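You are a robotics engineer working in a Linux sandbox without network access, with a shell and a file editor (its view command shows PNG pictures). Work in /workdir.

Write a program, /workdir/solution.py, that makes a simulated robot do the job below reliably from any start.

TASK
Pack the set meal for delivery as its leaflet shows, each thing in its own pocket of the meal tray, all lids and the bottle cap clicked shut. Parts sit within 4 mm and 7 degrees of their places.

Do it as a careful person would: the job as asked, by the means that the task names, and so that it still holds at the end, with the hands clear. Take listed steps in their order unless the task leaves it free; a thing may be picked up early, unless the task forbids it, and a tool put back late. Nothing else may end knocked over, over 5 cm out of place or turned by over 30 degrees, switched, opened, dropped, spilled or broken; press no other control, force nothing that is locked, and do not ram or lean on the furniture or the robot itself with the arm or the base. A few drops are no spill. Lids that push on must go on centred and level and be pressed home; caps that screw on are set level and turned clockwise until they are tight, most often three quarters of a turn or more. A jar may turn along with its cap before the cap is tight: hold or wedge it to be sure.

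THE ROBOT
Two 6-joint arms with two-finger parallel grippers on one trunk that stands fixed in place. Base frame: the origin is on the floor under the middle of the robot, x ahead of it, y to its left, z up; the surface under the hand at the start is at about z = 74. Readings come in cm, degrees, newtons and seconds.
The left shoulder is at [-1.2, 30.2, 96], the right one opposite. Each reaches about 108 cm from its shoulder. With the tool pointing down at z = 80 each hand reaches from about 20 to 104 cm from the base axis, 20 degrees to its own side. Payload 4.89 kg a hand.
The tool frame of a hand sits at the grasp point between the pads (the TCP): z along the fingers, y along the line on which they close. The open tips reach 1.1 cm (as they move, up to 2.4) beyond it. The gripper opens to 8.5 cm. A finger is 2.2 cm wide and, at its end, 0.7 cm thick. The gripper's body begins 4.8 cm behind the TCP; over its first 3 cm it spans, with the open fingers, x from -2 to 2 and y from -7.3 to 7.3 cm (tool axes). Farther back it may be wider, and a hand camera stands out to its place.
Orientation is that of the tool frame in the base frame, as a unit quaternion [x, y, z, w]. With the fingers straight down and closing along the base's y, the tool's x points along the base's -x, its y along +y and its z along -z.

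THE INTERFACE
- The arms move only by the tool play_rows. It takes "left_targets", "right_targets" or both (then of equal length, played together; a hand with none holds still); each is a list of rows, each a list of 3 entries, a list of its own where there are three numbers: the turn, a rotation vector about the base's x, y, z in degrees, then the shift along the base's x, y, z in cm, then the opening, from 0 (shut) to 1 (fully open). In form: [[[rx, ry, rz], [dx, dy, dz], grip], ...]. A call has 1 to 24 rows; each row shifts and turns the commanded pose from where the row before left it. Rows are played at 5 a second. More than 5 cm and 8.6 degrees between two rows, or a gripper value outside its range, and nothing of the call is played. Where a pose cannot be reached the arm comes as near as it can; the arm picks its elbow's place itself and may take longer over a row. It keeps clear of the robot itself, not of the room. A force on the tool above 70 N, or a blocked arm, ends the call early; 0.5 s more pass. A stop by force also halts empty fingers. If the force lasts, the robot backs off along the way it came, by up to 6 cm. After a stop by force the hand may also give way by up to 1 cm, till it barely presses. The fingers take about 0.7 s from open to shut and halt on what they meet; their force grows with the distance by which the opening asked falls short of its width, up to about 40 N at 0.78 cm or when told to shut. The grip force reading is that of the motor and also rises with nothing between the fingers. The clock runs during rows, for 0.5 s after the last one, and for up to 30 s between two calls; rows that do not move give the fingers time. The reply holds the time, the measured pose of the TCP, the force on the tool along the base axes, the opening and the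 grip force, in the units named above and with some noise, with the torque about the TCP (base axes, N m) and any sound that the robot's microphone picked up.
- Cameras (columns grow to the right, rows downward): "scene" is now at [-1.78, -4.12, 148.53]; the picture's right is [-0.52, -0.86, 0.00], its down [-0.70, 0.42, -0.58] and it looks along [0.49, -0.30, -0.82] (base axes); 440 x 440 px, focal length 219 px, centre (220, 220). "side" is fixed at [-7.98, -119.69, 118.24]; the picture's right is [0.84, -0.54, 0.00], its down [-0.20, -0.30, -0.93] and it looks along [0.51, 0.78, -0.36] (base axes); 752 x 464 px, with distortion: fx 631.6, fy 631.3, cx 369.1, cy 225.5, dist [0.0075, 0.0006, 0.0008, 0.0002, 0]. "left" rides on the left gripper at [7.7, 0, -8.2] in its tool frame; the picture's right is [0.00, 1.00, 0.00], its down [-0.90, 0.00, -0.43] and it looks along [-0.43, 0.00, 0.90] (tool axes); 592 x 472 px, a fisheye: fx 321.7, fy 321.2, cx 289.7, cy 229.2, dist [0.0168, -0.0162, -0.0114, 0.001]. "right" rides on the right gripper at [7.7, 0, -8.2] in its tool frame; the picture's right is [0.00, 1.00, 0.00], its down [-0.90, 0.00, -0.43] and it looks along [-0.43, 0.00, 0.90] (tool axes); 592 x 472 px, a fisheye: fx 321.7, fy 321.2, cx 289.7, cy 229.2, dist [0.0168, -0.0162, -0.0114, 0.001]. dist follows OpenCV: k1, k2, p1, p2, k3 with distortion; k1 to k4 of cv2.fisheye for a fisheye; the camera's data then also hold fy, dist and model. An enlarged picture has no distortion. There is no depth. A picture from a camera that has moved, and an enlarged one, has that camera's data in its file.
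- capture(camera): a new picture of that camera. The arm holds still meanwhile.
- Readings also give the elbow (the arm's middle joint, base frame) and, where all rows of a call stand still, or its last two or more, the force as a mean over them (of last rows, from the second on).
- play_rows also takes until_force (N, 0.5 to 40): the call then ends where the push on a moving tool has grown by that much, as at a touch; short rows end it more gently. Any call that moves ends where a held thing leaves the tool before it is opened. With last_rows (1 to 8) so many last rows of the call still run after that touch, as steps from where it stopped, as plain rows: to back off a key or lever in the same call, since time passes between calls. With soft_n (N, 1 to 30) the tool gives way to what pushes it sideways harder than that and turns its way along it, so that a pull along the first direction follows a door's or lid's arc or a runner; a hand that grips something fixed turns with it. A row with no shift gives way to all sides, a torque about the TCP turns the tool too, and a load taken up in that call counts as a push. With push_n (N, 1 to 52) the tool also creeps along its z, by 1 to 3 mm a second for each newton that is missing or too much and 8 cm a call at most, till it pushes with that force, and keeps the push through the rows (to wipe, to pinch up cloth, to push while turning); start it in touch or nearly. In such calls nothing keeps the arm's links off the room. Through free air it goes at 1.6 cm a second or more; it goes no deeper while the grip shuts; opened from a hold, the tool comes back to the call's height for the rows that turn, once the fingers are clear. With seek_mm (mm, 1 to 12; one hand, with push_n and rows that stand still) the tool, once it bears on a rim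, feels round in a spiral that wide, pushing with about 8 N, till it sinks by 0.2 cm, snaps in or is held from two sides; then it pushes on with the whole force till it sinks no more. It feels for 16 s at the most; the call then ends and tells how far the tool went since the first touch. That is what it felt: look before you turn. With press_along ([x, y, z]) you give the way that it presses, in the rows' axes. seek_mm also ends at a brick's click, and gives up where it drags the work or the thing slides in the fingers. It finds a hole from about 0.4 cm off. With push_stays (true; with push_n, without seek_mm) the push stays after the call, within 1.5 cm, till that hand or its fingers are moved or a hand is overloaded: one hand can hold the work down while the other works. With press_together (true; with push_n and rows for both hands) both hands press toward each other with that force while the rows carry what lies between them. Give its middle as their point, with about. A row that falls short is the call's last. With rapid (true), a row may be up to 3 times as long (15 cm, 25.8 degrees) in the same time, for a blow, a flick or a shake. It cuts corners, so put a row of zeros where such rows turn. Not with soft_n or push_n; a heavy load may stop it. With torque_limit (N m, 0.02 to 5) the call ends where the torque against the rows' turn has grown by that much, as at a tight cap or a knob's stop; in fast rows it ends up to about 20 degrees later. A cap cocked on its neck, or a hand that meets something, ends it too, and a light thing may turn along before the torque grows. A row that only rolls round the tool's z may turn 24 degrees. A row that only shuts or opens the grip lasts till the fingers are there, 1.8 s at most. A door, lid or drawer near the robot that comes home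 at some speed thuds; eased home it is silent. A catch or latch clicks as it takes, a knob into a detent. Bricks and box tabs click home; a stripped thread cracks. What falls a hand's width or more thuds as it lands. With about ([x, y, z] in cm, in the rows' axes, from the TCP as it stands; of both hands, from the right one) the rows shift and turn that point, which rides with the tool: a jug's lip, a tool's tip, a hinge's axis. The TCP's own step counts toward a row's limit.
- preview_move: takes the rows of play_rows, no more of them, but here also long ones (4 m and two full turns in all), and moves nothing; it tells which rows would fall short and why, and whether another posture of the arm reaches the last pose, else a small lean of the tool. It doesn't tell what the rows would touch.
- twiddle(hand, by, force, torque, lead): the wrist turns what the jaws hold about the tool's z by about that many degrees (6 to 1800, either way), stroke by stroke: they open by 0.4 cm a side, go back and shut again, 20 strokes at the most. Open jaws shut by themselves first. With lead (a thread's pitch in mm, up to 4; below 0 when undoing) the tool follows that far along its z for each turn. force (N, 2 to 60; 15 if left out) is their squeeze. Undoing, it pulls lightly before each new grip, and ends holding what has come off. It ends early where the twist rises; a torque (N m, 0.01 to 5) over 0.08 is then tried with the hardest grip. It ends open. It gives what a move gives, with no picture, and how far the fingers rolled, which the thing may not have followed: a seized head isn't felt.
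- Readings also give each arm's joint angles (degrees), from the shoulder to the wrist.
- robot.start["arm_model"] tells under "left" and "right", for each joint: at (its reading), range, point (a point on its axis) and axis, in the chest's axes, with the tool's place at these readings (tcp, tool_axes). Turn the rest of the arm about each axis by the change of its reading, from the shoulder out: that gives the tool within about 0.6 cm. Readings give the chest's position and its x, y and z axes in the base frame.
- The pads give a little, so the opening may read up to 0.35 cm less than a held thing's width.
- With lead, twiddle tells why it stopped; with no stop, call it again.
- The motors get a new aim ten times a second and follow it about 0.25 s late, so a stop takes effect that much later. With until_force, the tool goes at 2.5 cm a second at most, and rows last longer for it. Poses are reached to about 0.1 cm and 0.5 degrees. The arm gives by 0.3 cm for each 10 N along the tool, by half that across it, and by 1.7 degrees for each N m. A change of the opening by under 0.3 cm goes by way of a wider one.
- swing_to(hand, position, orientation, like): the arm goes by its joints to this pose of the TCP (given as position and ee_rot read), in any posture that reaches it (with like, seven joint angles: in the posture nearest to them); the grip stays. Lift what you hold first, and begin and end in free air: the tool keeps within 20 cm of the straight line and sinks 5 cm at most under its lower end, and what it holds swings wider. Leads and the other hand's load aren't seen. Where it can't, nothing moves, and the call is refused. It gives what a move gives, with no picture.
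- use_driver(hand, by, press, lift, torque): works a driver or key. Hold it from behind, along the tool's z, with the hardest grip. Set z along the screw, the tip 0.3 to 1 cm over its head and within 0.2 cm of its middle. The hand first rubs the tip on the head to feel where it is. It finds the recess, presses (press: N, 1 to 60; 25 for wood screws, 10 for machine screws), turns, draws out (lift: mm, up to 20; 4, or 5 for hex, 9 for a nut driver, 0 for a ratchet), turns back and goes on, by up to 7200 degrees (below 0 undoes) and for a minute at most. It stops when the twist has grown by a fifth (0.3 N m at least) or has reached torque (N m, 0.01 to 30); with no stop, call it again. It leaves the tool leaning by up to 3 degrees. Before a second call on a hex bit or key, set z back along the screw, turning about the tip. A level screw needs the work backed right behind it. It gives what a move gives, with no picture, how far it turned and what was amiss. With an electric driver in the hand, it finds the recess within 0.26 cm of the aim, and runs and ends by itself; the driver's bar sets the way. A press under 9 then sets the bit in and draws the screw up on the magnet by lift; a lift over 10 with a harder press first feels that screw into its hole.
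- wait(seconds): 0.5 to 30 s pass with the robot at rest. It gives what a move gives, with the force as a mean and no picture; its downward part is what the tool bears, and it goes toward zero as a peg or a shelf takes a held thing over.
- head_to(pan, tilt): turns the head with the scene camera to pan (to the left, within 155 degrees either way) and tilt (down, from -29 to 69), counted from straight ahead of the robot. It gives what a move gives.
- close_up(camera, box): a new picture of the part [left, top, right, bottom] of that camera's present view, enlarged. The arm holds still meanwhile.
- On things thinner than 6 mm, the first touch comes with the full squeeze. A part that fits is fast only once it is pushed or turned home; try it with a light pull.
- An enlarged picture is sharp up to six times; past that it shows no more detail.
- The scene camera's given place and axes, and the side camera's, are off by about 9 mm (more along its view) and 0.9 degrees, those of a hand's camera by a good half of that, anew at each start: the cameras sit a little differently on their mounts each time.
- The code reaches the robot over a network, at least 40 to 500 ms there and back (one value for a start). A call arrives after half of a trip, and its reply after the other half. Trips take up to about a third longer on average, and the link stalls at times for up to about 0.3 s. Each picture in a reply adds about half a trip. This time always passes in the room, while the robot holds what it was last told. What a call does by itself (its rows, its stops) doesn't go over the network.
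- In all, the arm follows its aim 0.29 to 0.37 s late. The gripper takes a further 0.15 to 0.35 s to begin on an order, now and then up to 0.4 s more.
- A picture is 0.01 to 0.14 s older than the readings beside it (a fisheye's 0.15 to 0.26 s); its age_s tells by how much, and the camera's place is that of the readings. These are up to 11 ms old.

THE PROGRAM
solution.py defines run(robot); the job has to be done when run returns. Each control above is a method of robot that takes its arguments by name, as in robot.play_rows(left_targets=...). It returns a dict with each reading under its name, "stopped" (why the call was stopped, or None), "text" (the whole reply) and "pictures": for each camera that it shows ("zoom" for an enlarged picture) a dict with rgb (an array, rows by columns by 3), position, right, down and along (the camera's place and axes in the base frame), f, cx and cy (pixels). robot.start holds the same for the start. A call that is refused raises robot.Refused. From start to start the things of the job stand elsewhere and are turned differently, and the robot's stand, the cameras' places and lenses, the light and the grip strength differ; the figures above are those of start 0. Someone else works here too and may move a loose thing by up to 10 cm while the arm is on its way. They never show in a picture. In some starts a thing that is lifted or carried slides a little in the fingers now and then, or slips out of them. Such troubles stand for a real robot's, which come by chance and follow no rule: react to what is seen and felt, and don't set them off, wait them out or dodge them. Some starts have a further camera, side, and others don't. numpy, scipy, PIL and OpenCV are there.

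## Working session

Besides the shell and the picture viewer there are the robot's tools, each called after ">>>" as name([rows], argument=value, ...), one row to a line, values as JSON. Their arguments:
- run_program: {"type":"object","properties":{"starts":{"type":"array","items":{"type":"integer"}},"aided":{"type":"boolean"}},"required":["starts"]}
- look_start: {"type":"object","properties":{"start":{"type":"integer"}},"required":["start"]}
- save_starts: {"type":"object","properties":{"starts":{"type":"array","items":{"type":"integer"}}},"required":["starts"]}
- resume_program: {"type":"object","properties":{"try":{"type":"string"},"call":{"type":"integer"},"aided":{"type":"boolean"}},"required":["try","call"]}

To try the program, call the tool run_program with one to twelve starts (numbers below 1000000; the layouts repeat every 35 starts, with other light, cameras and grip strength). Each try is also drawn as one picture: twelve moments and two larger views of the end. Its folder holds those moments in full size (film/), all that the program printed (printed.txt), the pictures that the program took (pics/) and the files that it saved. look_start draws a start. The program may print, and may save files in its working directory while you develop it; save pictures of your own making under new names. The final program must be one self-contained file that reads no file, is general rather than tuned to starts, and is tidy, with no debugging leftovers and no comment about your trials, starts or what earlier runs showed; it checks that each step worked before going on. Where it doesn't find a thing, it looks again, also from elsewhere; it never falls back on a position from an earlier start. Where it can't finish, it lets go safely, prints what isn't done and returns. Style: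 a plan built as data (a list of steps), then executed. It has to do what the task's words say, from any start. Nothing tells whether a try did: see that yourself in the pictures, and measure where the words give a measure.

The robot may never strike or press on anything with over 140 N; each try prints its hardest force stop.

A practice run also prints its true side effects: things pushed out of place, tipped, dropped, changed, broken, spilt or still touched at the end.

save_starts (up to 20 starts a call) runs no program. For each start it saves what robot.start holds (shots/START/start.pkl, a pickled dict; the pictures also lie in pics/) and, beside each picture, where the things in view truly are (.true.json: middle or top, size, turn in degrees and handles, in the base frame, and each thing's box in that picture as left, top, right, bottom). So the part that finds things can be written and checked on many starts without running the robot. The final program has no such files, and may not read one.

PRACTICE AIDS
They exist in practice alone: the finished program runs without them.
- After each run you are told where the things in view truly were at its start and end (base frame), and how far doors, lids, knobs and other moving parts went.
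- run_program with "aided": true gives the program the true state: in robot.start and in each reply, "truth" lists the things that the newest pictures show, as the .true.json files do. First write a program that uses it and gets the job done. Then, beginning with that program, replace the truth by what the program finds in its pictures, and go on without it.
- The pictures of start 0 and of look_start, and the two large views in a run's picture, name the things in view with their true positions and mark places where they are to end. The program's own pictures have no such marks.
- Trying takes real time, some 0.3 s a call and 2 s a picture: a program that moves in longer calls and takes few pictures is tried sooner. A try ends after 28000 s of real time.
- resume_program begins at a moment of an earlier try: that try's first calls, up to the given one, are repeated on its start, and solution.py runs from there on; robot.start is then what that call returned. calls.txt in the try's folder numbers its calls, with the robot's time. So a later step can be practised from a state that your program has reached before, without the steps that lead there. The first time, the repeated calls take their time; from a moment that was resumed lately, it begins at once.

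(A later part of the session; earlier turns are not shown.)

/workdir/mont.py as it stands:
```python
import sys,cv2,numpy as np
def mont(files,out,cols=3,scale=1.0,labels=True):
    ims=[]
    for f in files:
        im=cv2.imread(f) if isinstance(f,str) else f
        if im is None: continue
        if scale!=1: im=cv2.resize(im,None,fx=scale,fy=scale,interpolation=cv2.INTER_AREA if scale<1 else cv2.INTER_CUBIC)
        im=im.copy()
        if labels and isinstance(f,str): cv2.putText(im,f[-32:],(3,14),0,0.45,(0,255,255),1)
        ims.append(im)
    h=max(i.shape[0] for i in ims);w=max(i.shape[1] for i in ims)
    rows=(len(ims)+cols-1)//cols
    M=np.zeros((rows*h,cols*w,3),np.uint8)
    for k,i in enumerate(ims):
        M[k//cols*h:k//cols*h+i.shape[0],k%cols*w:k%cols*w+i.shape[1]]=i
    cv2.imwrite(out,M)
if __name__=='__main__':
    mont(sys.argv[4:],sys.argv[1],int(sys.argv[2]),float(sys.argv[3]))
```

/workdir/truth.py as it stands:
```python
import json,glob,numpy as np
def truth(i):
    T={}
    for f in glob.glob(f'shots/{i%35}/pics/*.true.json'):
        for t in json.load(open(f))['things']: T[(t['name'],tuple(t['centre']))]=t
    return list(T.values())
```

```bash
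cd /workdir; cut -c1-160 runs/007_start3/printed.txt | grep -v '^ *$'
```

```text
76.3 0 0 (27, "the arm would meet the robot's body")
76.3 0 90 (27, "the arm would meet the robot's body")
76.3 0 -90 (27, "the arm would meet the robot's body")
76.3 0 160 (34, 'joint 6 at its end (1 is at the shoulder)')
76.3 20 0 (18, "the arm would meet the robot's body")
76.3 20 90 (18, "the arm would meet the robot's body")
76.3 20 -90 (18, "the arm would meet the robot's body")
76.3 20 160 (34, 'joint 6 at its end (1 is at the shoulder)')
86 0 0 (20, "the arm would meet the robot's body")
86 0 90 (20, "the arm would meet the robot's body")
86 0 -90 (20, "the arm would meet the robot's body")
86 0 160 (34, 'joint 6 at its end (1 is at the shoulder)')
86 20 0 (14, "the arm would meet the robot's body")
86 20 90 every row is in reach
86 20 -90 (14, "the arm would meet the robot's body")
86 20 160 (34, 'joint 6 at its end (1 is at the shoulder)')
98 0 0 (18, "the arm would meet the robot's body")
98 0 90 (18, "the arm would meet the robot's body")
98 0 -90 (18, "the arm would meet the robot's body")
98 0 160 (34, 'joint 6 at its end (1 is at the shoulder)')
98 20 0 (14, "the arm would meet the robot's body")
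98 20 90 (14, "the arm would meet the robot's body")
98 20 -90 (14, "the arm would meet the robot's body")
98 20 160 (34, 'joint 6 at its end (1 is at the shoulder)')
```

```bash
cd /workdir; python3 - <<'E'
from truth import *
from mont import mont
import cv2
B={'L':np.array([6,42]),'R':np.array([6,-42])}
for i in range(20):
    T=truth(i)
    for t in T:
        p=np.array(t['centre'][:2]); k=min(B,key=lambda k:np.linalg.norm(p-B[k])); d=p-B[k]; r=np.linalg.norm(d)
        if r>86 or r<29:
            az=np.degrees(np.arctan2(d[1],d[0])); print(i,t['name'],p,k,'r %.1f'%r,'rel %.0f'%((t['yaw']-az+90)%180-90))
mont([f'shots/{i}/pics/000_side.png' for i in (10,11,16,17,19,4)],'/tmp/m.png',2)
E
```

```text
0 carrot salad cup [ 30.7 -40.5] R r 24.7 rel -2
2 cutlery box [ 96.  -39.5] R r 90.0 rel 72
3 pickled radish cup [ 29.3 -35.5] R r 24.2 rel -67
3 soy sauce bottle [ 28.2 -47.5] R r 22.9 rel -4
4 rolled omelette tub [100.  -33.5] R r 94.4 rel 28
6 kimchi cup [ 32.8 -34.4] R r 27.9 rel 72
8 seaweed packet [ 29.3 -49.5] R r 24.5 rel 18
9 yoghurt drink [100.   24.5] L r 95.6 rel -10
10 rice tub [105.4   4.4] L r 106.3 rel -43
10 cutlery box [97.8 -3.5] R r 99.5 rel -63
11 cutlery box [99.2 -7.1] R r 99.5 rel 12
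12 pickled radish cup [ 27.5 -32. ] R r 23.7 rel 19
13 pickled radish cup [ 28.8 -32.6] R r 24.7 rel -86
14 seaweed packet [ 34.9 -40.2] R r 29.0 rel -48
15 rolled omelette tub [ 95.4 -43.2] R r 89.4 rel -49
15 seaweed packet [ 91.8 -50.3] R r 86.2 rel 80
15 cutlery box [102.8 -25.6] R r 98.2 rel -51
16 cutlery box [102.8 -11. ] R r 101.6 rel 76
17 rice tub [87.5 -1.6] R r 91.0 rel -65
17 rolled omelette tub [ 89.2 -16.8] R r 86.9 rel -47
17 cutlery box [101.7   1.4] L r 104.0 rel -21
18 kimchi cup [99.  37.7] L r 93.1 rel -77
19 cutlery box [105.3 -20.4] R r 101.6 rel -17
```

View /tmp/m.png

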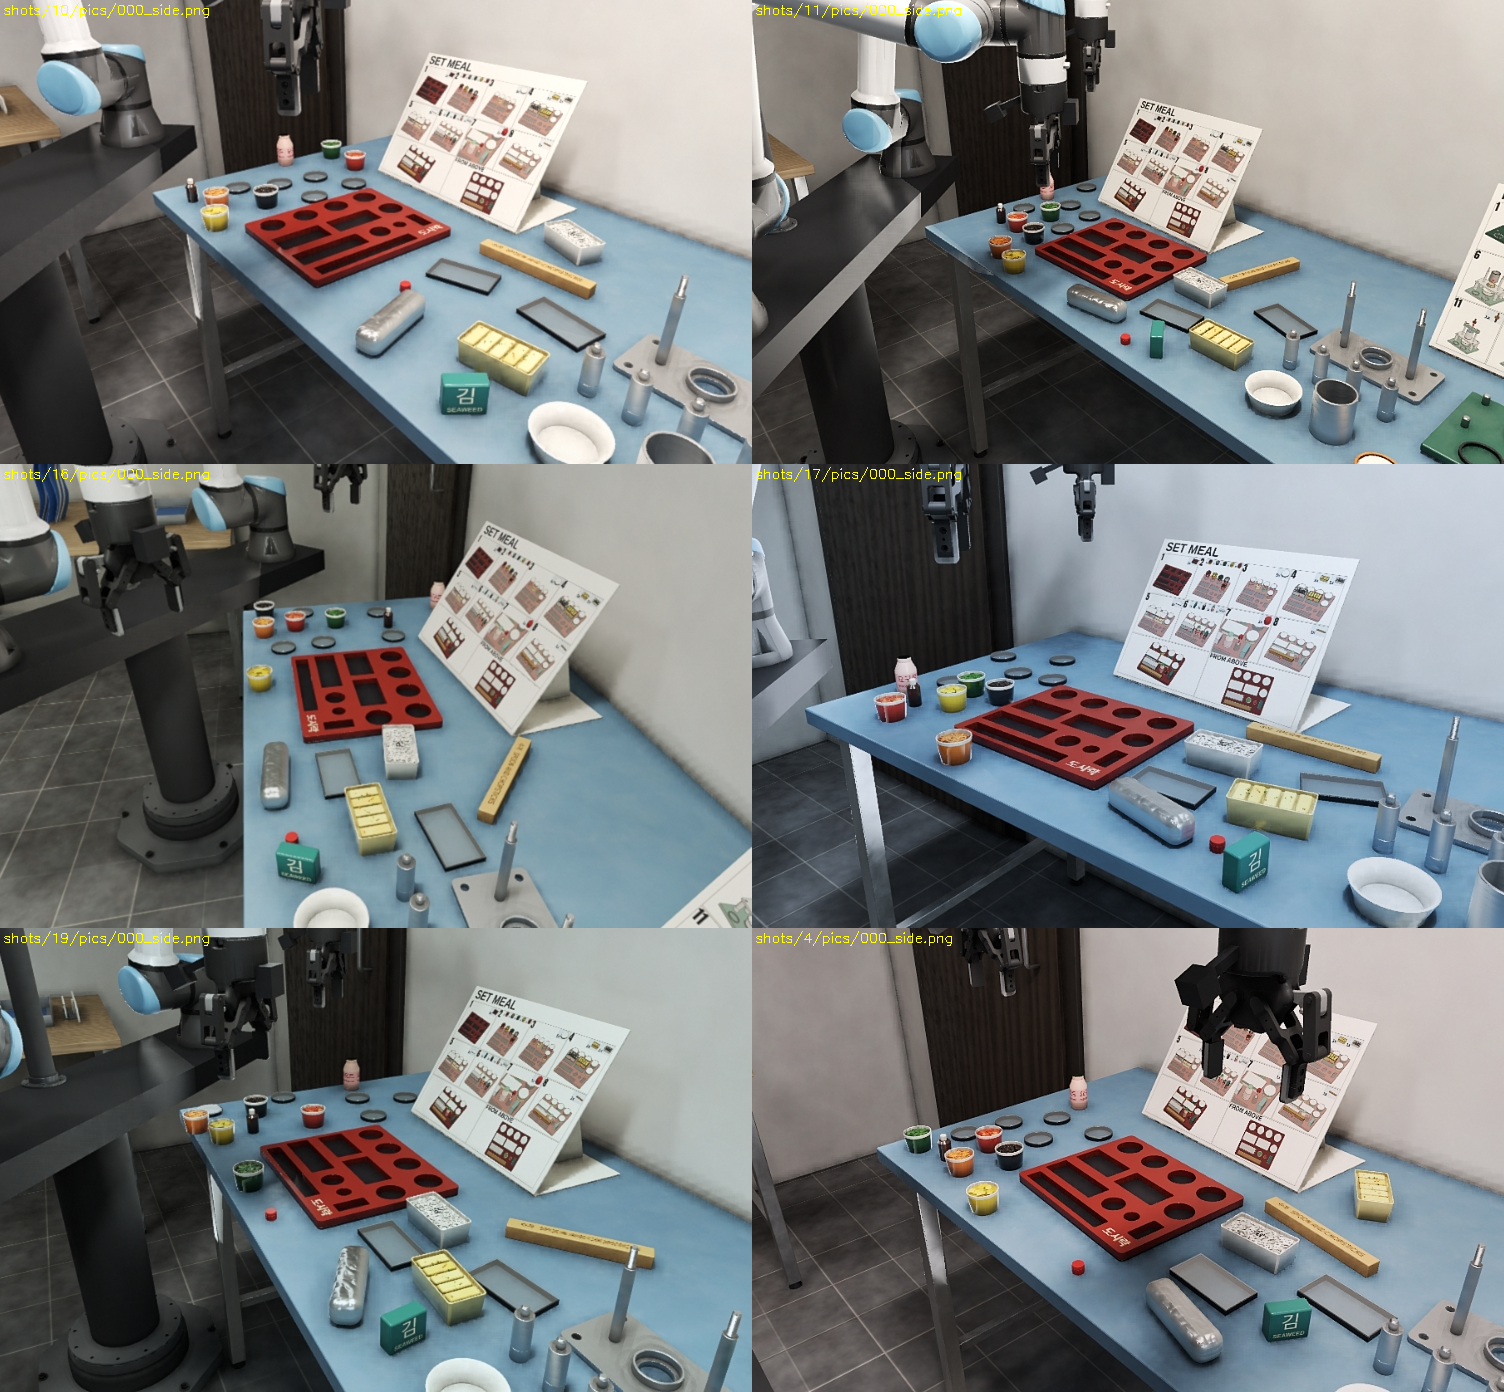

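```bash
mkdir -p /workdir/src && cd /workdir && cat > src/a_head.py <<'E'
"""Pack the set meal into its tray, in the order that the leaflet shows.

Lengths are in cm, angles in degrees, forces in N, all in the robot's base frame.
"""
from dataclasses import dataclass, field, replace

import cv2
import numpy as np
from scipy import ndimage
from scipy.optimize import least_squares
from scipy.spatial.transform import Rotation

HANDS = ("left", "right")

# The tray in its own frame: x to the right and y away from someone who reads its lettering.
TRAY_SIZE = (30.0, 25.3)
TRAY_TOP = 1.6
TRAY_CORNER = 0.9
POCKET_FLOOR = 0.4


@dataclass(frozen=True)
class Pocket:
    x: float
    y: float
    length: float
    width: float = 0.0  # 0 for a round pocket
    turn: float = 0.0


POCKETS = {
    "kimchi": Pocket(-10.8, 8.95, 4.86),
    "radish": Pocket(-3.6, 8.95, 4.86),
    "spinach": Pocket(3.6, 8.95, 4.86),
    "beans": Pocket(10.8, 8.95, 4.86),
    "carrot": Pocket(11.6, 1.35, 4.86),
    "rice": Pocket(-9.0, 1.35, 9.88, 5.08),
    "omelette": Pocket(2.6, 1.35, 9.88, 5.08),
    "roll": Pocket(-7.2, -5.45, 13.48, 4.28),
    "yoghurt": Pocket(3.5, -5.45, 3.95),
    "soy": Pocket(8.2, -5.45, 2.55),
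    "seaweed": Pocket(12.4, -6.05, 5.39, 2.45, 90.0),
    "cutlery": Pocket(-3.0, -10.45, 20.39, 2.68),
}
E
cat > src/b_geom.py <<'E'


class Trouble(Exception):
    """A step did not work out."""


# ---------------------------------------------------------------- geometry

def wrap(angle, period=360.0):
    return (angle + period / 2) % period - period / 2


def heading(angle):
    a = np.radians(angle)
    return np.stack([np.cos(a), np.sin(a)], -1)


def bearing(v):
    return np.degrees(np.arctan2(v[..., 1], v[..., 0]))


def turn2(angle):
    c, s = heading(angle)
    return np.array([[c, -s], [s, c]])


def turn3(axis, angle):
    return Rotation.from_euler(axis, angle, degrees=True).as_matrix()


def lift3(xy, z):
    xy = np.asarray(xy, float)
    return np.concatenate([xy, np.broadcast_to(z, xy.shape[:-1])[..., None]], -1)


def length(v):
    return np.linalg.norm(v, axis=-1)


def outline(long, wide, corner=0.0, step=0.25):
    """Points and outward normals round a circle (wide = 0) or along the straight sides of a box."""
    if not wide:
        normals = heading(np.linspace(0, 360, max(24, int(np.pi * long / step)), endpoint=False))
        return normals * long / 2, normals
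    points, normals = [], []
    for normal, out, side in (((1, 0), long, wide), ((-1, 0), long, wide), ((0, 1), wide, long), ((0, -1), wide, long)):
        half = side / 2 - corner
        along = np.linspace(-half, half, max(7, int(2 * half / step)))
        points.append(np.multiply(normal, out / 2) + np.outer(along, (-normal[1], normal[0])))
        normals.append(np.tile(normal, (len(along), 1)))
    return np.vstack(points), np.vstack(normals).astype(float)


def outside(local, long, wide):
    """Signed distance of points from a circle (wide = 0) or a box about the origin."""
    if not wide:
        return length(local) - long / 2
    over = np.abs(local) - (long / 2, wide / 2)
    return length(np.maximum(over, 0)) + np.minimum(over.max(-1), 0)


@dataclass
class Grid:
    """A square raster over the table; rows run along y, columns along x."""
    centre: np.ndarray
    half: float
    cell: float

    def __post_init__(self):
        self.size = 2 * int(round(self.half / self.cell)) + 1
        axis = (np.arange(self.size) - self.size // 2) * self.cell
        self.xy = np.stack(np.meshgrid(axis, axis), -1) + self.centre

    def index(self, xy):
        ij = np.round((np.asarray(xy) - self.centre) / self.cell).astype(int) + self.size // 2
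        ij = np.clip(ij, 0, self.size - 1)
        return ij[..., 1], ij[..., 0]


# ---------------------------------------------------------------- the gripper's shape

FULL_OPENING = 8.5


def tip_reach(opening):
    """How far the fingertips stand beyond the TCP."""
    return float(np.interp(opening, [0, 2.1, 3.4, 4.7, 5.9, 7.2, 8.5], [2.42, 2.40, 2.33, 2.15, 1.91, 1.58, 1.08]))


def gripper_boxes(opening):
    """The fingers, their links and the palm as (low, high) corners in the tool frame."""
    tip, gap = tip_reach(opening), opening / 2
    boxes = [((-3.8, -4.3, -9.0), (3.8, 4.3, -7.0)), ((-2.0, -4.3, -7.0), (2.0, 4.3, -4.8))]
    for x, y0, y1, z0, z1 in ((1.1, gap, gap + 0.75, tip - 1.9, tip),
                              (1.1, gap, gap + 1.4, tip - 3.8, tip - 1.9),
                              (2.0, max(gap - 1.0, 0.0), gap + 3.1, -7.8, tip - 3.8)):
        boxes += [((-x, y0, z0), (x, y1, z1)), ((-x, -y1, z0), (x, -y0, z1))]
    return np.array(boxes)


def box_points(low, high, step):
    """Points spread over the surface of a box."""
    axes = [np.linspace(a, b, int(np.ceil((b - a) / step)) + 1) for a, b in zip(low, high)]
    points = np.stack(np.meshgrid(*axes), -1).reshape(-1, 3)
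    return points[(np.isclose(points, low) | np.isclose(points, high)).any(1)]
E
cat > src/c_view.py <<'E'


# ---------------------------------------------------------------- pictures

class View:
    """A picture with its camera. `mount` corrects the stated camera pose: a shift and a turn in its own axes."""

    def __init__(self, picture, mount=None, tool=None, opening=FULL_OPENING):
        self.picture, self.tool, self.opening = picture, tool, opening
        self.rgb = np.asarray(picture["rgb"], np.float32)
        self.focal = np.array([picture["f"], picture.get("fy", picture["f"])])
        self.middle = np.array([picture["cx"], picture["cy"]]) - 0.5
        self.fisheye = picture["dist"] if picture.get("model") == "fisheye" else None
        u, _, v = np.linalg.svd(np.stack([picture["right"], picture["down"], picture["along"]], 1))
        self.stated_axes = u @ v
        self.remount(np.zeros(6) if mount is None else mount)
        self.usable = self.find_usable()

    def remount(self, mount):
        self.place = np.asarray(self.picture["position"], float) + self.stated_axes @ mount[:3]
        self.axes = self.stated_axes @ Rotation.from_rotvec(mount[3:], degrees=True).as_matrix()

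    def stretch(self, angle):
        k, s = self.fisheye, angle * angle
        return 1 + s * (k[0] + s * (k[1] + s * (k[2] + s * k[3])))

    def project(self, points):
        q = (points - self.place) @ self.axes
        if self.fisheye is None:
            scale = 1 / np.maximum(q[..., 2], 1e-3)
        else:
            radius = np.hypot(q[..., 0], q[..., 1]) + 1e-9
            angle = np.minimum(np.arctan2(radius, q[..., 2]), 1.3)
            scale = angle * self.stretch(angle) / radius
        return q[..., :2] * scale[..., None] * self.focal + self.middle

    def rays(self, pixels):
        """Unit rays through pixels, in the camera's own axes."""
        q = (pixels - self.middle) / self.focal
        if self.fisheye is None:
            return lift3(q, 1.0) / length(lift3(q, 1.0))[..., None]
        radius = length(q) + 1e-9
        angle = radius
        for _ in range(8):
            angle = radius / self.stretch(angle)
        return lift3(q * (np.sin(angle) / radius)[..., None], np.cos(angle))

    def land(self, rays, z):
        """Where rays meet the level plane at height z."""
        way = rays @ self.axes.T
        return self.place[:2] + way[:, :2] * ((z - self.place[2]) / way[:, 2])[:, None]

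    def find_usable(self):
        """The pixels that show the room, not the lens's rim or the hand's own gripper."""
        rows, cols = self.rgb.shape[:2]
        usable = np.zeros((rows, cols), np.uint8)
        usable[2:-2, 2:-2] = 1
        if self.fisheye is not None:
            v, u = np.mgrid[:rows, :cols]
            usable[np.hypot(u - self.middle[0], v - self.middle[1]) > 0.97 * self.focal[0]] = 0
        if self.tool is not None:
            for low, high in gripper_boxes(self.opening)[1:]:
                pixels = self.project(box_points(low - 0.1, high + 0.1, 1.0) @ self.tool.axes.T + self.tool.place)
                cv2.fillConvexPoly(usable, cv2.convexHull(np.round(pixels).astype(np.int32)), 0)
        return usable

    def sample(self, points, image=None):
        """What the picture (or an image made from it) shows at a 2-d array of points, and where it shows them."""
        pixels = self.project(points).astype(np.float32)
        values = cv2.remap(self.rgb if image is None else image, pixels, None, cv2.INTER_LINEAR,
                           borderMode=cv2.BORDER_REPLICATE)
        return values, cv2.remap(self.usable, pixels, None, cv2.INTER_NEAREST) > 0


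def chroma(rgb):
    """Red over green and blue over green, as logarithms: nearly the same in light and in shade."""
    logs = np.log(np.maximum(rgb, 0) + 12.0)
    return np.stack([logs[..., 0] - logs[..., 1], logs[..., 2] - logs[..., 1]], -1)


def redness(rgb):
    return np.clip((chroma(rgb)[..., 0] - 0.12) / 0.3, 0, 1) * (chroma(rgb)[..., 1] > -0.35) * (rgb[..., 0] > 35)


def correlate(image, kernel):
    return cv2.filter2D(image.astype(np.float32), -1, kernel.astype(np.float32), borderType=cv2.BORDER_CONSTANT)


def peak_along(strength):
    """For each row, where it is strongest (to a fraction of a sample) and how strong; 0 if that is at an end."""
    rows, best = np.arange(len(strength)), strength.argmax(1)
    inner = np.clip(best, 1, strength.shape[1] - 2)
    before, top, after = (strength[rows, inner + k] for k in (-1, 0, 1))
    shift = np.clip(0.5 * (before - after) / np.minimum(before - 2 * top + after, -1e-6), -0.5, 0.5)
    return inner + shift, np.where(best == inner, top, 0.0)


# ---------------------------------------------------------------- the tray

@dataclass
class Tray:
    xy: np.ndarray
    yaw: float
    top: float

    def to_base(self, local):
        return local @ turn2(self.yaw).T + self.xy

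    def to_local(self, xy):
        return (xy - self.xy) @ turn2(self.yaw)

    def pocket(self, name):
        pocket = POCKETS[name]
        return self.to_base(np.array([pocket.x, pocket.y])), self.yaw + pocket.turn


def spot_tray(views, centre, half, top):
    """The tray's rough pose from the pattern of its red face, and how well that pattern matches (0 to 1)."""
    grid = Grid(centre, half + 22, 0.6)
    total, count = np.zeros((2, grid.size, grid.size))
    for view in views:
        rgb, seen = view.sample(lift3(grid.xy, top))
        total += (redness(rgb) - 0.35) * seen
        count += seen
    evidence = total / np.maximum(count, 1)
    patch = Grid(np.zeros(2), 22, grid.cell).xy
    best = (-np.inf, None)
    for yaw in range(-180, 180, 3):
        local = patch @ turn2(yaw)
        edge = outside(local, *TRAY_SIZE)
        face = edge < 0
        for p in POCKETS.values():
            face &= outside((local - (p.x, p.y)) @ turn2(p.turn), p.length, p.width) > 0
        rest = ~face & (edge < 2)
        score = correlate(evidence, face / face.sum() - rest / rest.sum())
        at = np.unravel_index(score.argmax(), score.shape)
        if score[at] > best[0]:
            best = (float(score[at]), Tray(grid.xy[at].copy(), float(yaw), top))
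    return best[1], best[0]


def tray_contour():
    """Points on the rims of the pockets and of the tray, with normals that point onto the red face."""
    points, normals = outline(*TRAY_SIZE, TRAY_CORNER + 0.3, 0.5)
    parts = [(points, -normals, "")]
    for name, p in POCKETS.items():
        points, normals = outline(p.length, p.width, 0.5, 0.4)
        parts.append((points @ turn2(p.turn).T + (p.x, p.y), normals @ turn2(p.turn).T, name))
    return (np.vstack([p[0] for p in parts]), np.vstack([p[1] for p in parts]),
            np.concatenate([np.full(len(p[0]), p[2], "U10") for p in parts]))


TRAY_POINTS, TRAY_NORMALS, TRAY_PARTS = tray_contour()


def tray_edges(view, tray, span, wanted):
    """Finds the tray's edges near their expected places: contour indices, rays, and how many were looked for."""
    steps = np.linspace(-span - 0.15, span + 0.15, int((span + 0.15) / 0.02) + 1)
    away = (TRAY_NORMALS * (tray.to_local(view.place[:2]) - TRAY_POINTS)).sum(1) > 0
    index = np.flatnonzero(wanted & ((TRAY_PARTS != "") | away))
    lines = lift3(tray.to_base(TRAY_POINTS[index, None] + TRAY_NORMALS[index, None] * steps[:, None]), tray.top)
    rgb, seen = view.sample(lines)
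    rise = ndimage.gaussian_filter1d(rgb[..., 0] - 0.5 * rgb[..., 1], 1.5, axis=1, order=1) / 0.04
    at, strength = peak_along(rise)
    rows = np.arange(len(index))
    face = rgb[rows, np.minimum(at.astype(int) + 6, len(steps) - 1)]
    good = seen.all(1) & (strength > 25) & (redness(face) > 0.3)
    points = lines[:, 0] + (lines[:, 1] - lines[:, 0]) * at[:, None]
    return index[good], view.rays(view.project(points[good])), int(seen.all(1).sum())


def tray_misfit(view, tray, index, rays):
    return ((tray.to_local(view.land(rays, tray.top)) - TRAY_POINTS[index]) * TRAY_NORMALS[index]).sum(1)


def fit_tray(views, tray, wanted=None, mount=None, spans=(0.5, 0.25, 0.15)):
    """Refines the tray's pose, and the camera's mount if one is given.

    Returns the tray, the mount, the share of its edges in view that agree, and their number.
    """
    wanted = np.ones(len(TRAY_POINTS), bool) if wanted is None else wanted
    first = np.r_[tray.xy, tray.yaw, [] if mount is None else mount]
    centre = np.r_[first[:3], np.zeros(len(first) - 3)]

    def unpack(x):
        for view in views if mount is not None else ():
            view.remount(x[3:])
        return Tray(x[:2].copy(), float(x[2]), tray.top)

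    def misfits(x, edges):
        guess = unpack(x)
        return np.concatenate([tray_misfit(v, guess, index, rays) for v, (index, rays, _) in zip(views, edges)])

    x = first
    for span in spans:
        edges = [tray_edges(view, unpack(x), span, wanted) for view in views]
        x = least_squares(lambda x: np.r_[misfits(x, edges) / (0.2 * span), x - centre], x, loss="cauchy", max_nfev=30).x
    agree = int((np.abs(misfits(x, edges)) < 0.1).sum())
    return unpack(x), x[3:], agree / max(sum(e[2] for e in edges), 1), agree
E
cat > src/e_arm.py <<'E'


# ---------------------------------------------------------------- the arms

FINGERS_DOWN = np.diag([-1.0, 1.0, -1.0])
ROW_SHIFT, ROW_TURN, MOST_ROWS = 4.4, 8.0, 24


@dataclass
class Pose:
    place: np.ndarray
    axes: np.ndarray

    @staticmethod
    def of(place, yaw, lean=0.0):
        """The hand's camera faces along `yaw`; `lean` tips the fingers toward the camera's side."""
        return Pose(np.array(place, float), turn3("z", yaw) @ FINGERS_DOWN @ turn3("y", lean))

    @property
    def yaw(self):
        return float(bearing(self.axes[:2, 1])) - 90.0

    @property
    def lean(self):
        return float(np.degrees(np.arctan2(self.axes[2, 0], -self.axes[2, 2])))

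    def shifted(self, shift):
        return Pose(self.place + shift, self.axes)

    def at_height(self, z):
        return Pose(lift3(self.place[:2], z), self.axes)

    def __matmul__(self, other):
        return Pose(self.place + self.axes @ other.place, self.axes @ other.axes)

    def inverse(self):
        return Pose(-self.axes.T @ self.place, self.axes.T)


class Arm:
    """One arm: what it can reach, and its moves."""

    def __init__(self, link, hand):
        self.link, self.hand = link, hand
        self.mount = np.zeros(6)
        self.opening = FULL_OPENING
        start = link.robot.start
        model = start["arm_model"][hand]
        points, axes = np.array(model["point"]) + start["chest position"], np.array(model["axis"])
        across = axes[1]
        self.base = lift3(points[0, :2], points[1, 2])
        self.upper, self.fore = (length(np.cross(points[b] - points[a], across)) for a, b in ((1, 3), (3, 4)))
        self.wrist_step = abs((points[6] - points[5]) @ axes[5])
        self.tool_length = abs((np.add(model["tcp"], start["chest position"]) - points[5]) @ axes[6])
        self.offset = (points[5] - self.base) @ across

    @property
    def pose(self):
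        reading = self.link.reading
        return Pose(np.array(reading[self.hand + "_position"], float),
                    Rotation.from_quat(reading[self.hand + "_ee_rot"]).as_matrix())

    @property
    def width(self):
        return self.link.reading[self.hand + "_opening"]

    @property
    def force(self):
        reading = self.link.reading
        return np.array(reading.get(self.hand + "_mean force", reading[self.hand + "_wrist_force"]), float)

    def posture(self, place, axes):
        """For tool poses: the room left to the ends of reach, the last joint's angle, and points along the arm."""
        along = axes[..., 2]
        wrist = place - self.tool_length * along
        radius = np.maximum(length(wrist[..., :2] - self.base[:2]), abs(self.offset) + 0.01)
        swing = bearing(wrist - self.base) - np.degrees(np.arcsin(self.offset / radius))
        out, across = lift3(heading(swing), 0.0), lift3(heading(swing + 90), 0.0)
        step = np.cross(along, across)
        step /= length(step)[..., None]
        bend = wrist - self.wrist_step * step
        ahead, up = ((bend - self.base) * out).sum(-1), bend[..., 2] - self.base[2]
        span = np.hypot(ahead, up)
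        room = np.minimum(self.upper + self.fore - 0.3 - span, np.minimum(span - 17.0, ahead - 6.0))
        roll = np.degrees(np.arctan2((np.cross(axes[..., 0], step) * along).sum(-1), -(step * axes[..., 0]).sum(-1)))
        rise = np.arctan2(up, ahead) + np.arccos(
            np.clip((self.upper ** 2 + span ** 2 - self.fore ** 2) / (2 * self.upper * span), -1, 1))
        elbow = self.base + self.upper * (out * np.cos(rise)[..., None] + np.multiply.outer(np.sin(rise), (0, 0, 1)))
        return room, roll, swing, (elbow, bend - self.offset * across, bend, wrist)

    def reaches(self, pose):
        room, roll = self.posture(pose.place, pose.axes)[:2]
        return bool(room > 0 and abs(roll) < 171)

    def arc(self, start, goal):
        """Poses from one to the other, round the arm's base and without winding the wrist past its stop."""
        ends = []
        for pose in (start, goal):
            swing = self.posture(pose.place, pose.axes)[2]
            offset = pose.place[:2] - self.base[:2]
            ends.append([length(offset), bearing(offset), pose.place[2], swing + wrap(pose.yaw - swing), pose.lean])
        a, b = np.array(ends)
        way = np.hypot(max(a[0], b[0]) * np.radians(b[1] - a[1]), np.hypot(b[0] - a[0], b[2] - a[2]))
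        count = int(np.ceil(max(way / 4.0, np.hypot(b[3] - a[3], b[4] - a[4]) / 7.7, 1)))
        return [Pose.of(lift3(self.base[:2] + r * heading(angle), z), yaw, lean)
                for r, angle, z, yaw, lean in np.linspace(a, b, count + 1)[1:]]

    def rows_through(self, poses, stride=ROW_SHIFT):
        rows, last = [], self.pose
        for pose in poses:
            shift = pose.place - last.place
            turn = Rotation.from_matrix(pose.axes @ last.axes.T).as_rotvec(degrees=True)
            count = int(np.ceil(max(length(shift) / stride, length(turn) / ROW_TURN, 1)))
            rows += [(turn / count, shift / count)] * count
            last = pose
        return rows

    def play(self, rows, **options):
        """Plays (turn, shift) rows with the present grip; returns why they were cut short, or None."""
        grip = min(self.opening / FULL_OPENING, 1.0)
        rows = [[np.round(turn, 4).tolist(), np.round(shift, 4).tolist(), grip] for turn, shift in rows]
        for first in range(0, len(rows), MOST_ROWS):
            reply = self.link.call("play_rows", **{self.hand + "_targets": rows[first:first + MOST_ROWS]}, **options)
            if reply["stopped"]:
                return reply["stopped"]
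        return None

    def rest(self, count=1, **options):
        return self.play([(np.zeros(3), np.zeros(3))] * count, **options)

    def follow(self, poses, stride=ROW_SHIFT):
        """Moves through free air and comes to rest."""
        stopped = self.play(self.rows_through(poses, stride) + [(np.zeros(3), np.zeros(3))] * 2)
        if stopped or length(self.pose.place - poses[-1].place) > 1.5:
            raise Trouble(f"the {self.hand} arm did not get through ({stopped})")

    def look(self):
        picture = self.link.robot.capture(camera=self.hand)["pictures"][self.hand]
        return View(picture, self.mount, self.pose, self.width)


class Link:
    """The robot, its newest readings and the sounds heard so far."""

    def __init__(self, robot):
        self.robot, self.reading, self.sounds = robot, robot.start, []

    def call(self, control, **arguments):
        self.reading = getattr(self.robot, control)(**arguments)
        if self.reading.get("heard"):
            self.sounds.append(str(self.reading["heard"]))
        return self.reading
E
cat > src/x_survey.py <<'E'

import pickle
def table_hull(views, tray, table):
    grid = Grid(tray.xy, 70, 1.0)
    samples = [v.sample(lift3(grid.xy, table)) for v in views]
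    ring = np.abs(outside(tray.to_local(grid.xy), *TRAY_SIZE) - 5) < 3
    tint = np.median(np.vstack([chroma(rgb[ring & seen]) for rgb, seen in samples]), 0)
    votes = sum((length(chroma(rgb) - tint) < 0.17) & seen for rgb, seen in samples)
    count = sum(seen.astype(int) for _, seen in samples)
    bare = ndimage.binary_opening((votes > 0) & (votes >= 0.5 * count), np.ones((3, 3)))
    labels, _ = ndimage.label(bare)
    bare = np.isin(labels, np.unique(labels[ring & bare]))
    return cv2.convexHull(grid.xy[bare].astype(np.float32))

def run(robot):
    link = Link(robot)
    arms = {h: Arm(link, h) for h in HANDS}
    P = robot.start['pictures']
    first = [View(P[h], None, arms[h].pose) for h in HANDS] + [View(P['scene'])]
    best = max((spot_tray([v], np.array([60., 0]), 65, 75.6) for v in first), key=lambda b: b[1])
    tray = best[0]; print('rough', best)
    H = 104
    def park(a):
        side = 1 if a.hand == 'left' else -1
        up = a.pose.at_height(max(a.pose.place[2], H))
        goal = Pose.of(lift3(a.base[:2] + 34 * heading(20 * side), H), 0)
        a.follow([up] + a.arc(up, goal))
    use = [a for a in arms.values() if length(tray.xy - a.base[:2]) < 88]
    for a in arms.values(): park(a)
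    out = []; views = []
    for a in sorted(use, key=lambda a: length(tray.xy - a.base[:2])):
        b = bearing(tray.xy - a.base[:2]); mine = []
        for rel, z, lean, back in ((0, H, 0, 6), (110, 100, 12, 2), (-110, 100, 0, 2), (-70, 88, 0, 2), (70, 88, -10, 2)):
            xy = tray.xy - back * heading(b + rel)
            while not a.reaches(Pose.of(lift3(xy, z), b + rel, lean)): xy = xy - heading(b)
            a.follow(a.arc(a.pose, Pose.of(lift3(xy, z), b + rel, lean)))
            mine.append(a.look()); out.append(('cal', a.hand, mine[-1].picture, a.pose.place, a.pose.axes, a.width))
            if len(mine) == 1:
                tray, s = spot_tray(mine, tray.xy, 8, 75.6); print(tray, s)
        tray, a.mount, share, n = fit_tray(mine, tray, mount=a.mount, spans=(1.2, 0.8, 0.5, 0.25, 0.15, 0.15))
        print(a.hand, tray, a.mount.round(3), share, n)
        views += mine
        a.follow([a.pose.at_height(H)] if a.reaches(a.pose.at_height(H)) else a.arc(a.pose, Pose.of(lift3(a.base[:2] + 75 * heading(b), H), b)))
        hull = table_hull(views, tray, 74)
        way = 1
        for r in (80, 58, 36):
            spots = []
            for az in b + np.arange(-5, 6) * np.degrees(22 / (r + 5)):
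                xy = a.base[:2] + r * heading(az)
                if length(xy + 6 * heading(az) - tray.xy) > 56 or abs(az) > 90: continue
                if any(length(xy - o.base[:2]) < r - 12 for o in use): continue
                if cv2.pointPolygonTest(hull, tuple(xy + 12 * heading(az)), True) < 0: continue
                spots.append((xy, az))
            for xy, az in spots[::way]:
                a.follow(a.arc(a.pose, Pose.of(lift3(xy, H), az, -8 if r > 70 else 0)))
                views.append(a.look()); out.append(('survey', a.hand, views[-1].picture, a.pose.place, a.pose.axes, a.width))
            way = -way
        park(a)
    r = robot.close_up(camera='scene', box=[110, 90, 330, 310])
    pickle.dump(dict(shots=out, tray=(tray.xy, tray.yaw), mounts={h: a.mount for h, a in arms.items()}), open('survey.pkl', 'wb'))
    print(len(out), 'views')
E
cat src/a_head.py src/b_geom.py src/c_view.py src/e_arm.py > core.py; cat core.py src/x_survey.py > solution.py
python3 - <<'E'
import pickle,time,numpy as np
from core import *
from truth import truth
class R: pass
for i in range(20):
    r=R(); r.start=pickle.load(open(f'shots/{i}/start.pkl','rb'))
    link=Link(r); arms={h:Arm(link,h) for h in HANDS}; P=r.start['pictures']
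    if i in(0,1):
        for a in arms.values(): print(a.base,a.upper,a.fore,a.wrist_step,a.tool_length,a.offset,a.posture(a.pose.place,a.pose.axes)[:3],r.start[a.hand+'_joint angles'])
    first = [View(P[h], None, arms[h].pose) for h in HANDS] + [View(P['scene'])]
    t=time.time(); res=[spot_tray([v], np.array([60., 0]), 65, 75.6) for v in first]
    tr=[t for t in truth(i) if t['name']=='meal tray'][0]
    print(i,['%.1f %.0f %.2f'%(length(b.xy-tr['centre'][:2]),wrap(b.yaw-tr['yaw']),s) for b,s in res],'%.1f'%(time.time()-t))
E
```

```text
[ 5.98 42.   95.99] 42.49649429580806 39.19928280190153 9.998347999999998 24.199146000000002 -13.399547999999996 (np.float64(15.096313396577315), np.float64(-31.30171567625616), np.float64(-31.30171567625615)) [31.3, 24.4, 0.0, 71.6, 96.0, 90.0, 31.4]
[  5.98 -42.    95.99] 42.494858657754115 39.1970894856761 9.99426599999999 24.203091999999998 13.393371999999996 (np.float64(14.862514181944675), np.float64(-41.69764446714359), np.float64(-41.58299604414685)) [-41.7, -25.5, 0.0, 119.4, 93.9, 90.0, -41.8]
0 ['1.3 0 0.67', '0.5 0 0.74', '1.8 0 0.66'] 11.4
[ 6. 42. 96.] 42.50264779588131 39.199688674091114 10.002804999999993 24.199 -13.395426 (np.float64(25.242231204792866), np.float64(-0.9108139169936779), np.float64(-0.9108139169936802)) [0.9, 15.1, 0.0, 93.2, 108.3, 90.0, 1.0]
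[  6. -42.  96.] 42.50619820496648 39.20055055382054 10.001828999999999 24.20315700000002 13.400070000000001 (np.float64(20.10588892713568), np.float64(4.7762687414146425), np.float64(4.776268741414638)) [4.7, 16.8, 0.0, 82.9, 99.8, 90.0, 4.7]
1 ['0.9 -1 0.70', '0.2 -1 0.76', '1.3 -1 0.47'] 11.1
2 ['1.6 -1 0.71', '0.4 -1 0.68', '3.0 -1 0.46'] 11.0
3 ['0.3 0 0.39', '1.4 0 0.55', '1.3 0 0.44'] 9.6
4 ['1.0 2 0.69', '1.6 -1 0.63', '3.7 -1 0.49'] 10.8
5 ['20.9 -97 0.19', '0.4 2 0.70', '1.8 -1 0.53'] 11.2
6 ['1.2 0 0.74', '0.4 0 0.77', '1.0 0 0.70'] 11.3
7 ['0.9 0 0.69', '0.4 0 0.41', '1.5 0 0.51'] 11.3
8 ['0.8 0 0.44', '2.0 0 0.28', '1.1 0 0.51'] 11.9
9 ['0.6 -1 0.58', '0.8 -1 0.67', '0.9 -1 0.52'] 11.9
10 ['0.6 1 0.52', '0.7 1 0.68', '1.9 1 0.48'] 12.1
11 ['1.6 0 0.50', '0.9 0 0.64', '1.7 0 0.50'] 10.5
12 ['0.6 -1 0.70', '0.8 -1 0.77', '0.8 -1 0.58'] 10.7
13 ['1.3 2 0.52', '1.3 -1 0.36', '1.4 2 0.49'] 11.6
14 ['1.3 0 0.64', '1.2 0 0.70', '1.1 0 0.51'] 11.0
15 ['0.3 1 0.57', '1.8 1 0.49', '2.0 1 0.65'] 10.4
16 ['0.9 0 0.62', '1.2 -3 0.53', '1.7 0 0.52'] 10.9
17 ['1.1 0 0.57', '1.6 0 0.55', '1.2 0 0.55'] 12.0
18 ['1.0 0 0.53', '0.8 0 0.59', '0.7 0 0.55'] 11.3
19 ['0.8 0 0.59', '1.6 0 0.67', '1.1 0 0.52'] 11.7
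```

>>> run_program(starts=[10,3,16], aided=true)

```text
start 10: the program ran to its end; ended at 141 s after 67 calls; force stops 0; side effects: none; picture: runs/008_start10/film.png
truly, at the start (base frame, cm): meal tray middle [65.4, 7.1, 74.8], turned 44.0 degrees; kimchi cup middle [62.1, 42.4, 75.9], turned -97.0 degrees; pickled radish cup middle [40.1, 7.0, 75.9], turned 121.0 degrees; spinach cup middle [54.9, 50.1, 75.9], turned 31.0 degrees; braised bean cup middle [46.8, 18.0, 75.9], turned -58.0 degrees; carrot salad cup middle [37.1, 15.7, 75.9], turned -42.0 degrees; rice tub middle [105.4, 4.4, 75.9], turned -64.0 degrees; rolled omelette tub middle [90.0, -28.0, 75.9], turned 144.0 degrees; foil rice roll middle [76.0, -21.8, 75.9], turned 60.0 degrees; yoghurt drink middle [44.4, 43.6, 77.7], turned -163.0 degrees; soy sauce bottle middle [30.5, 18.6, 76.5], turned -77.0 degrees; seaweed packet middle [85.1, -35.0, 76.2], turned -83.0 degrees; cutlery box middle [97.8, -3.5, 75.1], turned -40.0 degrees; round lid middle [55.9, 22.8, 74.5], turned -50.0 degrees; round lid middle [63.3, 31.3, 74.5], turned 123.0 degrees; round lid middle [53.7, 34.6, 74.5], turned -78.0 degrees
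truly, at the end (base frame, cm): meal tray middle [65.4, 7.1, 74.8], turned 44.0 degrees; kimchi cup middle [62.1, 42.4, 75.9], turned -97.0 degrees; pickled radish cup middle [40.1, 7.0, 75.9], turned 121.0 degrees; spinach cup middle [54.9, 50.1, 75.9], turned 31.0 degrees; braised bean cup middle [46.8, 18.0, 75.9], turned -58.0 degrees; carrot salad cup middle [37.1, 15.7, 75.9], turned -42.0 degrees; rice tub middle [105.4, 4.4, 75.9], turned -64.0 degrees; rolled omelette tub middle [90.0, -28.0, 75.9], turned 144.0 degrees; foil rice roll middle [76.0, -21.8, 75.9], turned 60.0 degrees; yoghurt drink middle [44.4, 43.6, 77.7], turned -163.0 degrees; soy sauce bottle middle [30.5, 18.6, 76.5], turned -77.0 degrees; seaweed packet middle [85.1, -35.0, 76.2], turned -83.0 degrees; cutlery box middle [97.8, -3.5, 75.1], turned -40.0 degrees; round lid middle [55.9, 22.8, 74.5], turned -50.0 degrees; round lid middle [63.3, 31.3, 74.5], turned 123.0 degrees; round lid middle [53.7, 34.6, 74.5], turned -78.0 degrees
rough (Tray(xy=array([65.4,  7.8]), yaw=45.0, top=75.6), 0.677125096321106)
Tray(xy=array([65.4,  7.8]), yaw=42.0, top=75.6) 0.5694544911384583
left Tray(xy=array([65.39156352,  7.03537895]), yaw=44.19883912037131, top=75.6) [-0.048  0.101  0.409 -0.145 -0.418 -0.726] 0.7848238482384824 2896
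Tray(xy=array([65.39156352,  7.63537895]), yaw=45.0, top=75.6) 0.7688227295875549
right Tray(xy=array([65.55874939,  7.05706869]), yaw=44.16526551189334, top=75.6) [-0.088 -0.136  0.092 -0.034 -0.434 -0.396] 0.834306956983537 3142
29 views

start 3: the program ran to its end; ended at 84 s after 37 calls; force stops 0; side effects: none; picture: runs/008_start3/film.png
truly, at the start (base frame, cm): meal tray middle [48.9, -49.3, 74.8], turned -90.0 degrees; kimchi cup middle [64.7, -8.8, 75.9], turned 168.0 degrees; pickled radish cup middle [29.3, -35.5, 75.9], turned 129.0 degrees; spinach cup middle [38.5, -18.0, 75.9], turned 150.0 degrees; braised bean cup middle [38.4, -27.9, 75.9], turned -168.0 degrees; carrot salad cup middle [31.2, -26.1, 75.9], turned 0.0 degrees; rice tub middle [52.6, -71.8, 75.9], turned -79.0 degrees; rolled omelette tub middle [42.7, -85.3, 75.9], turned 87.0 degrees; foil rice roll middle [28.5, -66.5, 75.9], turned -75.0 degrees; yoghurt drink middle [39.5, -7.8, 77.7], turned -155.0 degrees; soy sauce bottle middle [28.2, -47.5, 76.5], turned 162.0 degrees; seaweed packet middle [33.4, -80.9, 76.2], turned 86.0 degrees; cutlery box middle [75.8, -78.0, 75.1], turned 30.0 degrees; round lid middle [47.4, -28.8, 74.5], turned -73.0 degrees; round lid middle [61.8, -28.2, 74.5], turned -103.0 degrees; round lid middle [61.6, -18.6, 74.5], turned 114.0 degrees
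truly, at the end (base frame, cm): meal tray middle [48.9, -49.3, 74.8], turned -90.0 degrees; kimchi cup middle [64.7, -8.8, 75.9], turned 168.0 degrees; pickled radish cup middle [29.3, -35.5, 75.9], turned 129.0 degrees; spinach cup middle [38.5, -18.0, 75.9], turned 150.0 degrees; braised bean cup middle [38.4, -27.9, 75.9], turned -168.0 degrees; carrot salad cup middle [31.2, -26.1, 75.9], turned 0.0 degrees; rice tub middle [52.6, -71.8, 75.9], turned -79.0 degrees; rolled omelette tub middle [42.7, -85.3, 75.9], turned 87.0 degrees; foil rice roll middle [28.5, -66.5, 75.9], turned -75.0 degrees; yoghurt drink middle [39.5, -7.8, 77.7], turned -155.0 degrees; soy sauce bottle middle [28.2, -47.5, 76.5], turned 162.0 degrees; seaweed packet middle [33.4, -80.9, 76.2], turned 86.0 degrees; cutlery box middle [75.8, -78.0, 75.1], turned 30.0 degrees; round lid middle [47.4, -28.8, 74.5], turned -73.0 degrees; round lid middle [61.8, -28.2, 74.5], turned -103.0 degrees; round lid middle [61.6, -18.6, 74.5], turned 114.0 degrees
rough (Tray(xy=array([ 48. , -50.4]), yaw=-90.0, top=75.6), 0.5508370399475098)
Tray(xy=array([ 48. , -49.8]), yaw=-90.0, top=75.6) 0.7784039974212646
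right Tray(xy=array([ 48.91376922, -49.22414508]), yaw=-90.16491389563755, top=75.6) [ 0.279  0.441  0.95  -0.168  0.358 -0.303] 0.8665940647971685 3183
15 views

start 16: the program ran to its end; ended at 120 s after 57 calls; force stops 0; side effects: none; picture: runs/008_start16/film.png
truly, at the start (base frame, cm): meal tray middle [68.7, -1.6, 74.8], turned -45.0 degrees; kimchi cup middle [38.7, 14.3, 75.9], turned -51.0 degrees; pickled radish cup middle [50.8, -11.1, 75.9], turned -127.0 degrees; spinach cup middle [45.8, 21.2, 75.9], turned -24.0 degrees; braised bean cup middle [27.8, 14.9, 75.9], turned -30.0 degrees; carrot salad cup middle [34.8, 7.3, 75.9], turned -47.0 degrees; rice tub middle [86.2, -15.9, 75.9], turned -55.0 degrees; rolled omelette tub middle [90.3, -31.0, 75.9], turned -44.0 degrees; foil rice roll middle [72.8, -31.0, 75.9], turned -50.0 degrees; yoghurt drink middle [61.8, 45.7, 77.7], turned 110.0 degrees; soy sauce bottle middle [57.1, 28.1, 76.5], turned -110.0 degrees; seaweed packet middle [87.2, -42.5, 76.2], turned -71.0 degrees; cutlery box middle [102.8, -11.0, 75.1], turned -86.0 degrees; round lid middle [49.4, 11.5, 74.5], turned -143.0 degrees; round lid middle [61.3, 23.5, 74.5], turned -43.0 degrees; round lid middle [43.5, 4.2, 74.5], turned 157.0 degrees
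truly, at the end (base frame, cm): meal tray middle [68.7, -1.6, 74.8], turned -45.0 degrees; kimchi cup middle [38.7, 14.3, 75.9], turned -51.0 degrees; pickled radish cup middle [50.8, -11.1, 75.9], turned -127.0 degrees; spinach cup middle [45.8, 21.2, 75.9], turned -24.0 degrees; braised bean cup middle [27.8, 14.9, 75.9], turned -30.0 degrees; carrot salad cup middle [34.8, 7.3, 75.9], turned -47.0 degrees; rice tub middle [86.2, -15.9, 75.9], turned -55.0 degrees; rolled omelette tub middle [90.3, -31.0, 75.9], turned -44.0 degrees; foil rice roll middle [72.8, -31.0, 75.9], turned -50.0 degrees; yoghurt drink middle [61.8, 45.7, 77.7], turned 110.0 degrees; soy sauce bottle middle [57.1, 28.1, 76.5], turned -110.0 degrees; seaweed packet middle [87.2, -42.5, 76.2], turned -71.0 degrees; cutlery box middle [102.8, -11.0, 75.1], turned -86.0 degrees; round lid middle [49.4, 11.5, 74.5], turned -143.0 degrees; round lid middle [61.3, 23.5, 74.5], turned -43.0 degrees; round lid middle [43.5, 4.2, 74.5], turned 157.0 degrees
rough (Tray(xy=array([69. , -2.4]), yaw=-45.0, top=75.6), 0.621177077293396)
Tray(xy=array([69.6, -1.2]), yaw=-45.0, top=75.6) 0.7660192847251892
right Tray(xy=array([68.82844831, -1.50167411]), yaw=-45.096692308140284, top=75.6) [ 0.113 -0.253 -0.503  0.42  -0.003 -0.661] 0.8988554697897259 3377
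Tray(xy=array([68.82844831, -2.10167411]), yaw=-45.0, top=75.6) 0.673251748085022
left Tray(xy=array([68.63785417, -1.61325978]), yaw=-45.160938646433394, top=75.6) [-0.005 -0.097  0.016  0.365  0.704  0.194] 0.876147992652847 3339
24 views
```

```bash
cd /workdir; cat > dev.py <<'E'
import pickle,glob,time,numpy as np,cv2
from core import *
from truth import truth
from mont import mont
np.set_printoptions(precision=2,suppress=True,linewidth=170)
def load(d):
    S=pickle.load(open(d+'/survey.pkl','rb'))
    V=[View(p,S['mounts'][h],Pose(pl,ax),w) for tag,h,p,pl,ax,w in S['shots']]
    return V,Tray(S['tray'][0],S['tray'][1],75.6)
def mosaic(V,grid,z,cos=0.62):
    P=lift3(grid.xy,z); L=[]
    for v in V:
        rgb,seen=v.sample(P); d=v.place-P
        seen&=d[...,2]/length(d)>cos
        rgb[~seen]=np.nan; L.append(rgb)
    L=np.array(L); return np.nan_to_num(np.nanmedian(L,0)),(~np.isnan(L[...,0])).sum(0)
def show(im): return np.clip(im,0,255).astype(np.uint8)[::-1,:,::-1].copy()
E
python3 - <<'E' 2>&1 | grep -v -i warn
from dev import *
ims=[]
for s in (10,3):
    V,tray=load(f'runs/008_start{s}')
    g=Grid(tray.xy,58,0.17)
    for z in (75,77.8):
        m,n=mosaic(V,g,z); im=show(m)
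        for v in V:
            i,j=g.index(v.place[:2]); cv2.circle(im,(int(j),int(g.size-i)),3,(0,255,255),-1)
        ims.append(im)
mont(ims,'/tmp/m.png',2)
v=V[6]; im=v.rgb.copy(); im[v.usable==0]+=(60,0,0); cv2.imwrite('/tmp/m2.png',np.clip(im,0,255)[:,:,::-1])
E
```

```text
  L=np.array(L); return np.nan_to_num(np.nanmedian(L,0)),(~np.isnan(L[...,0])).sum(0)
```

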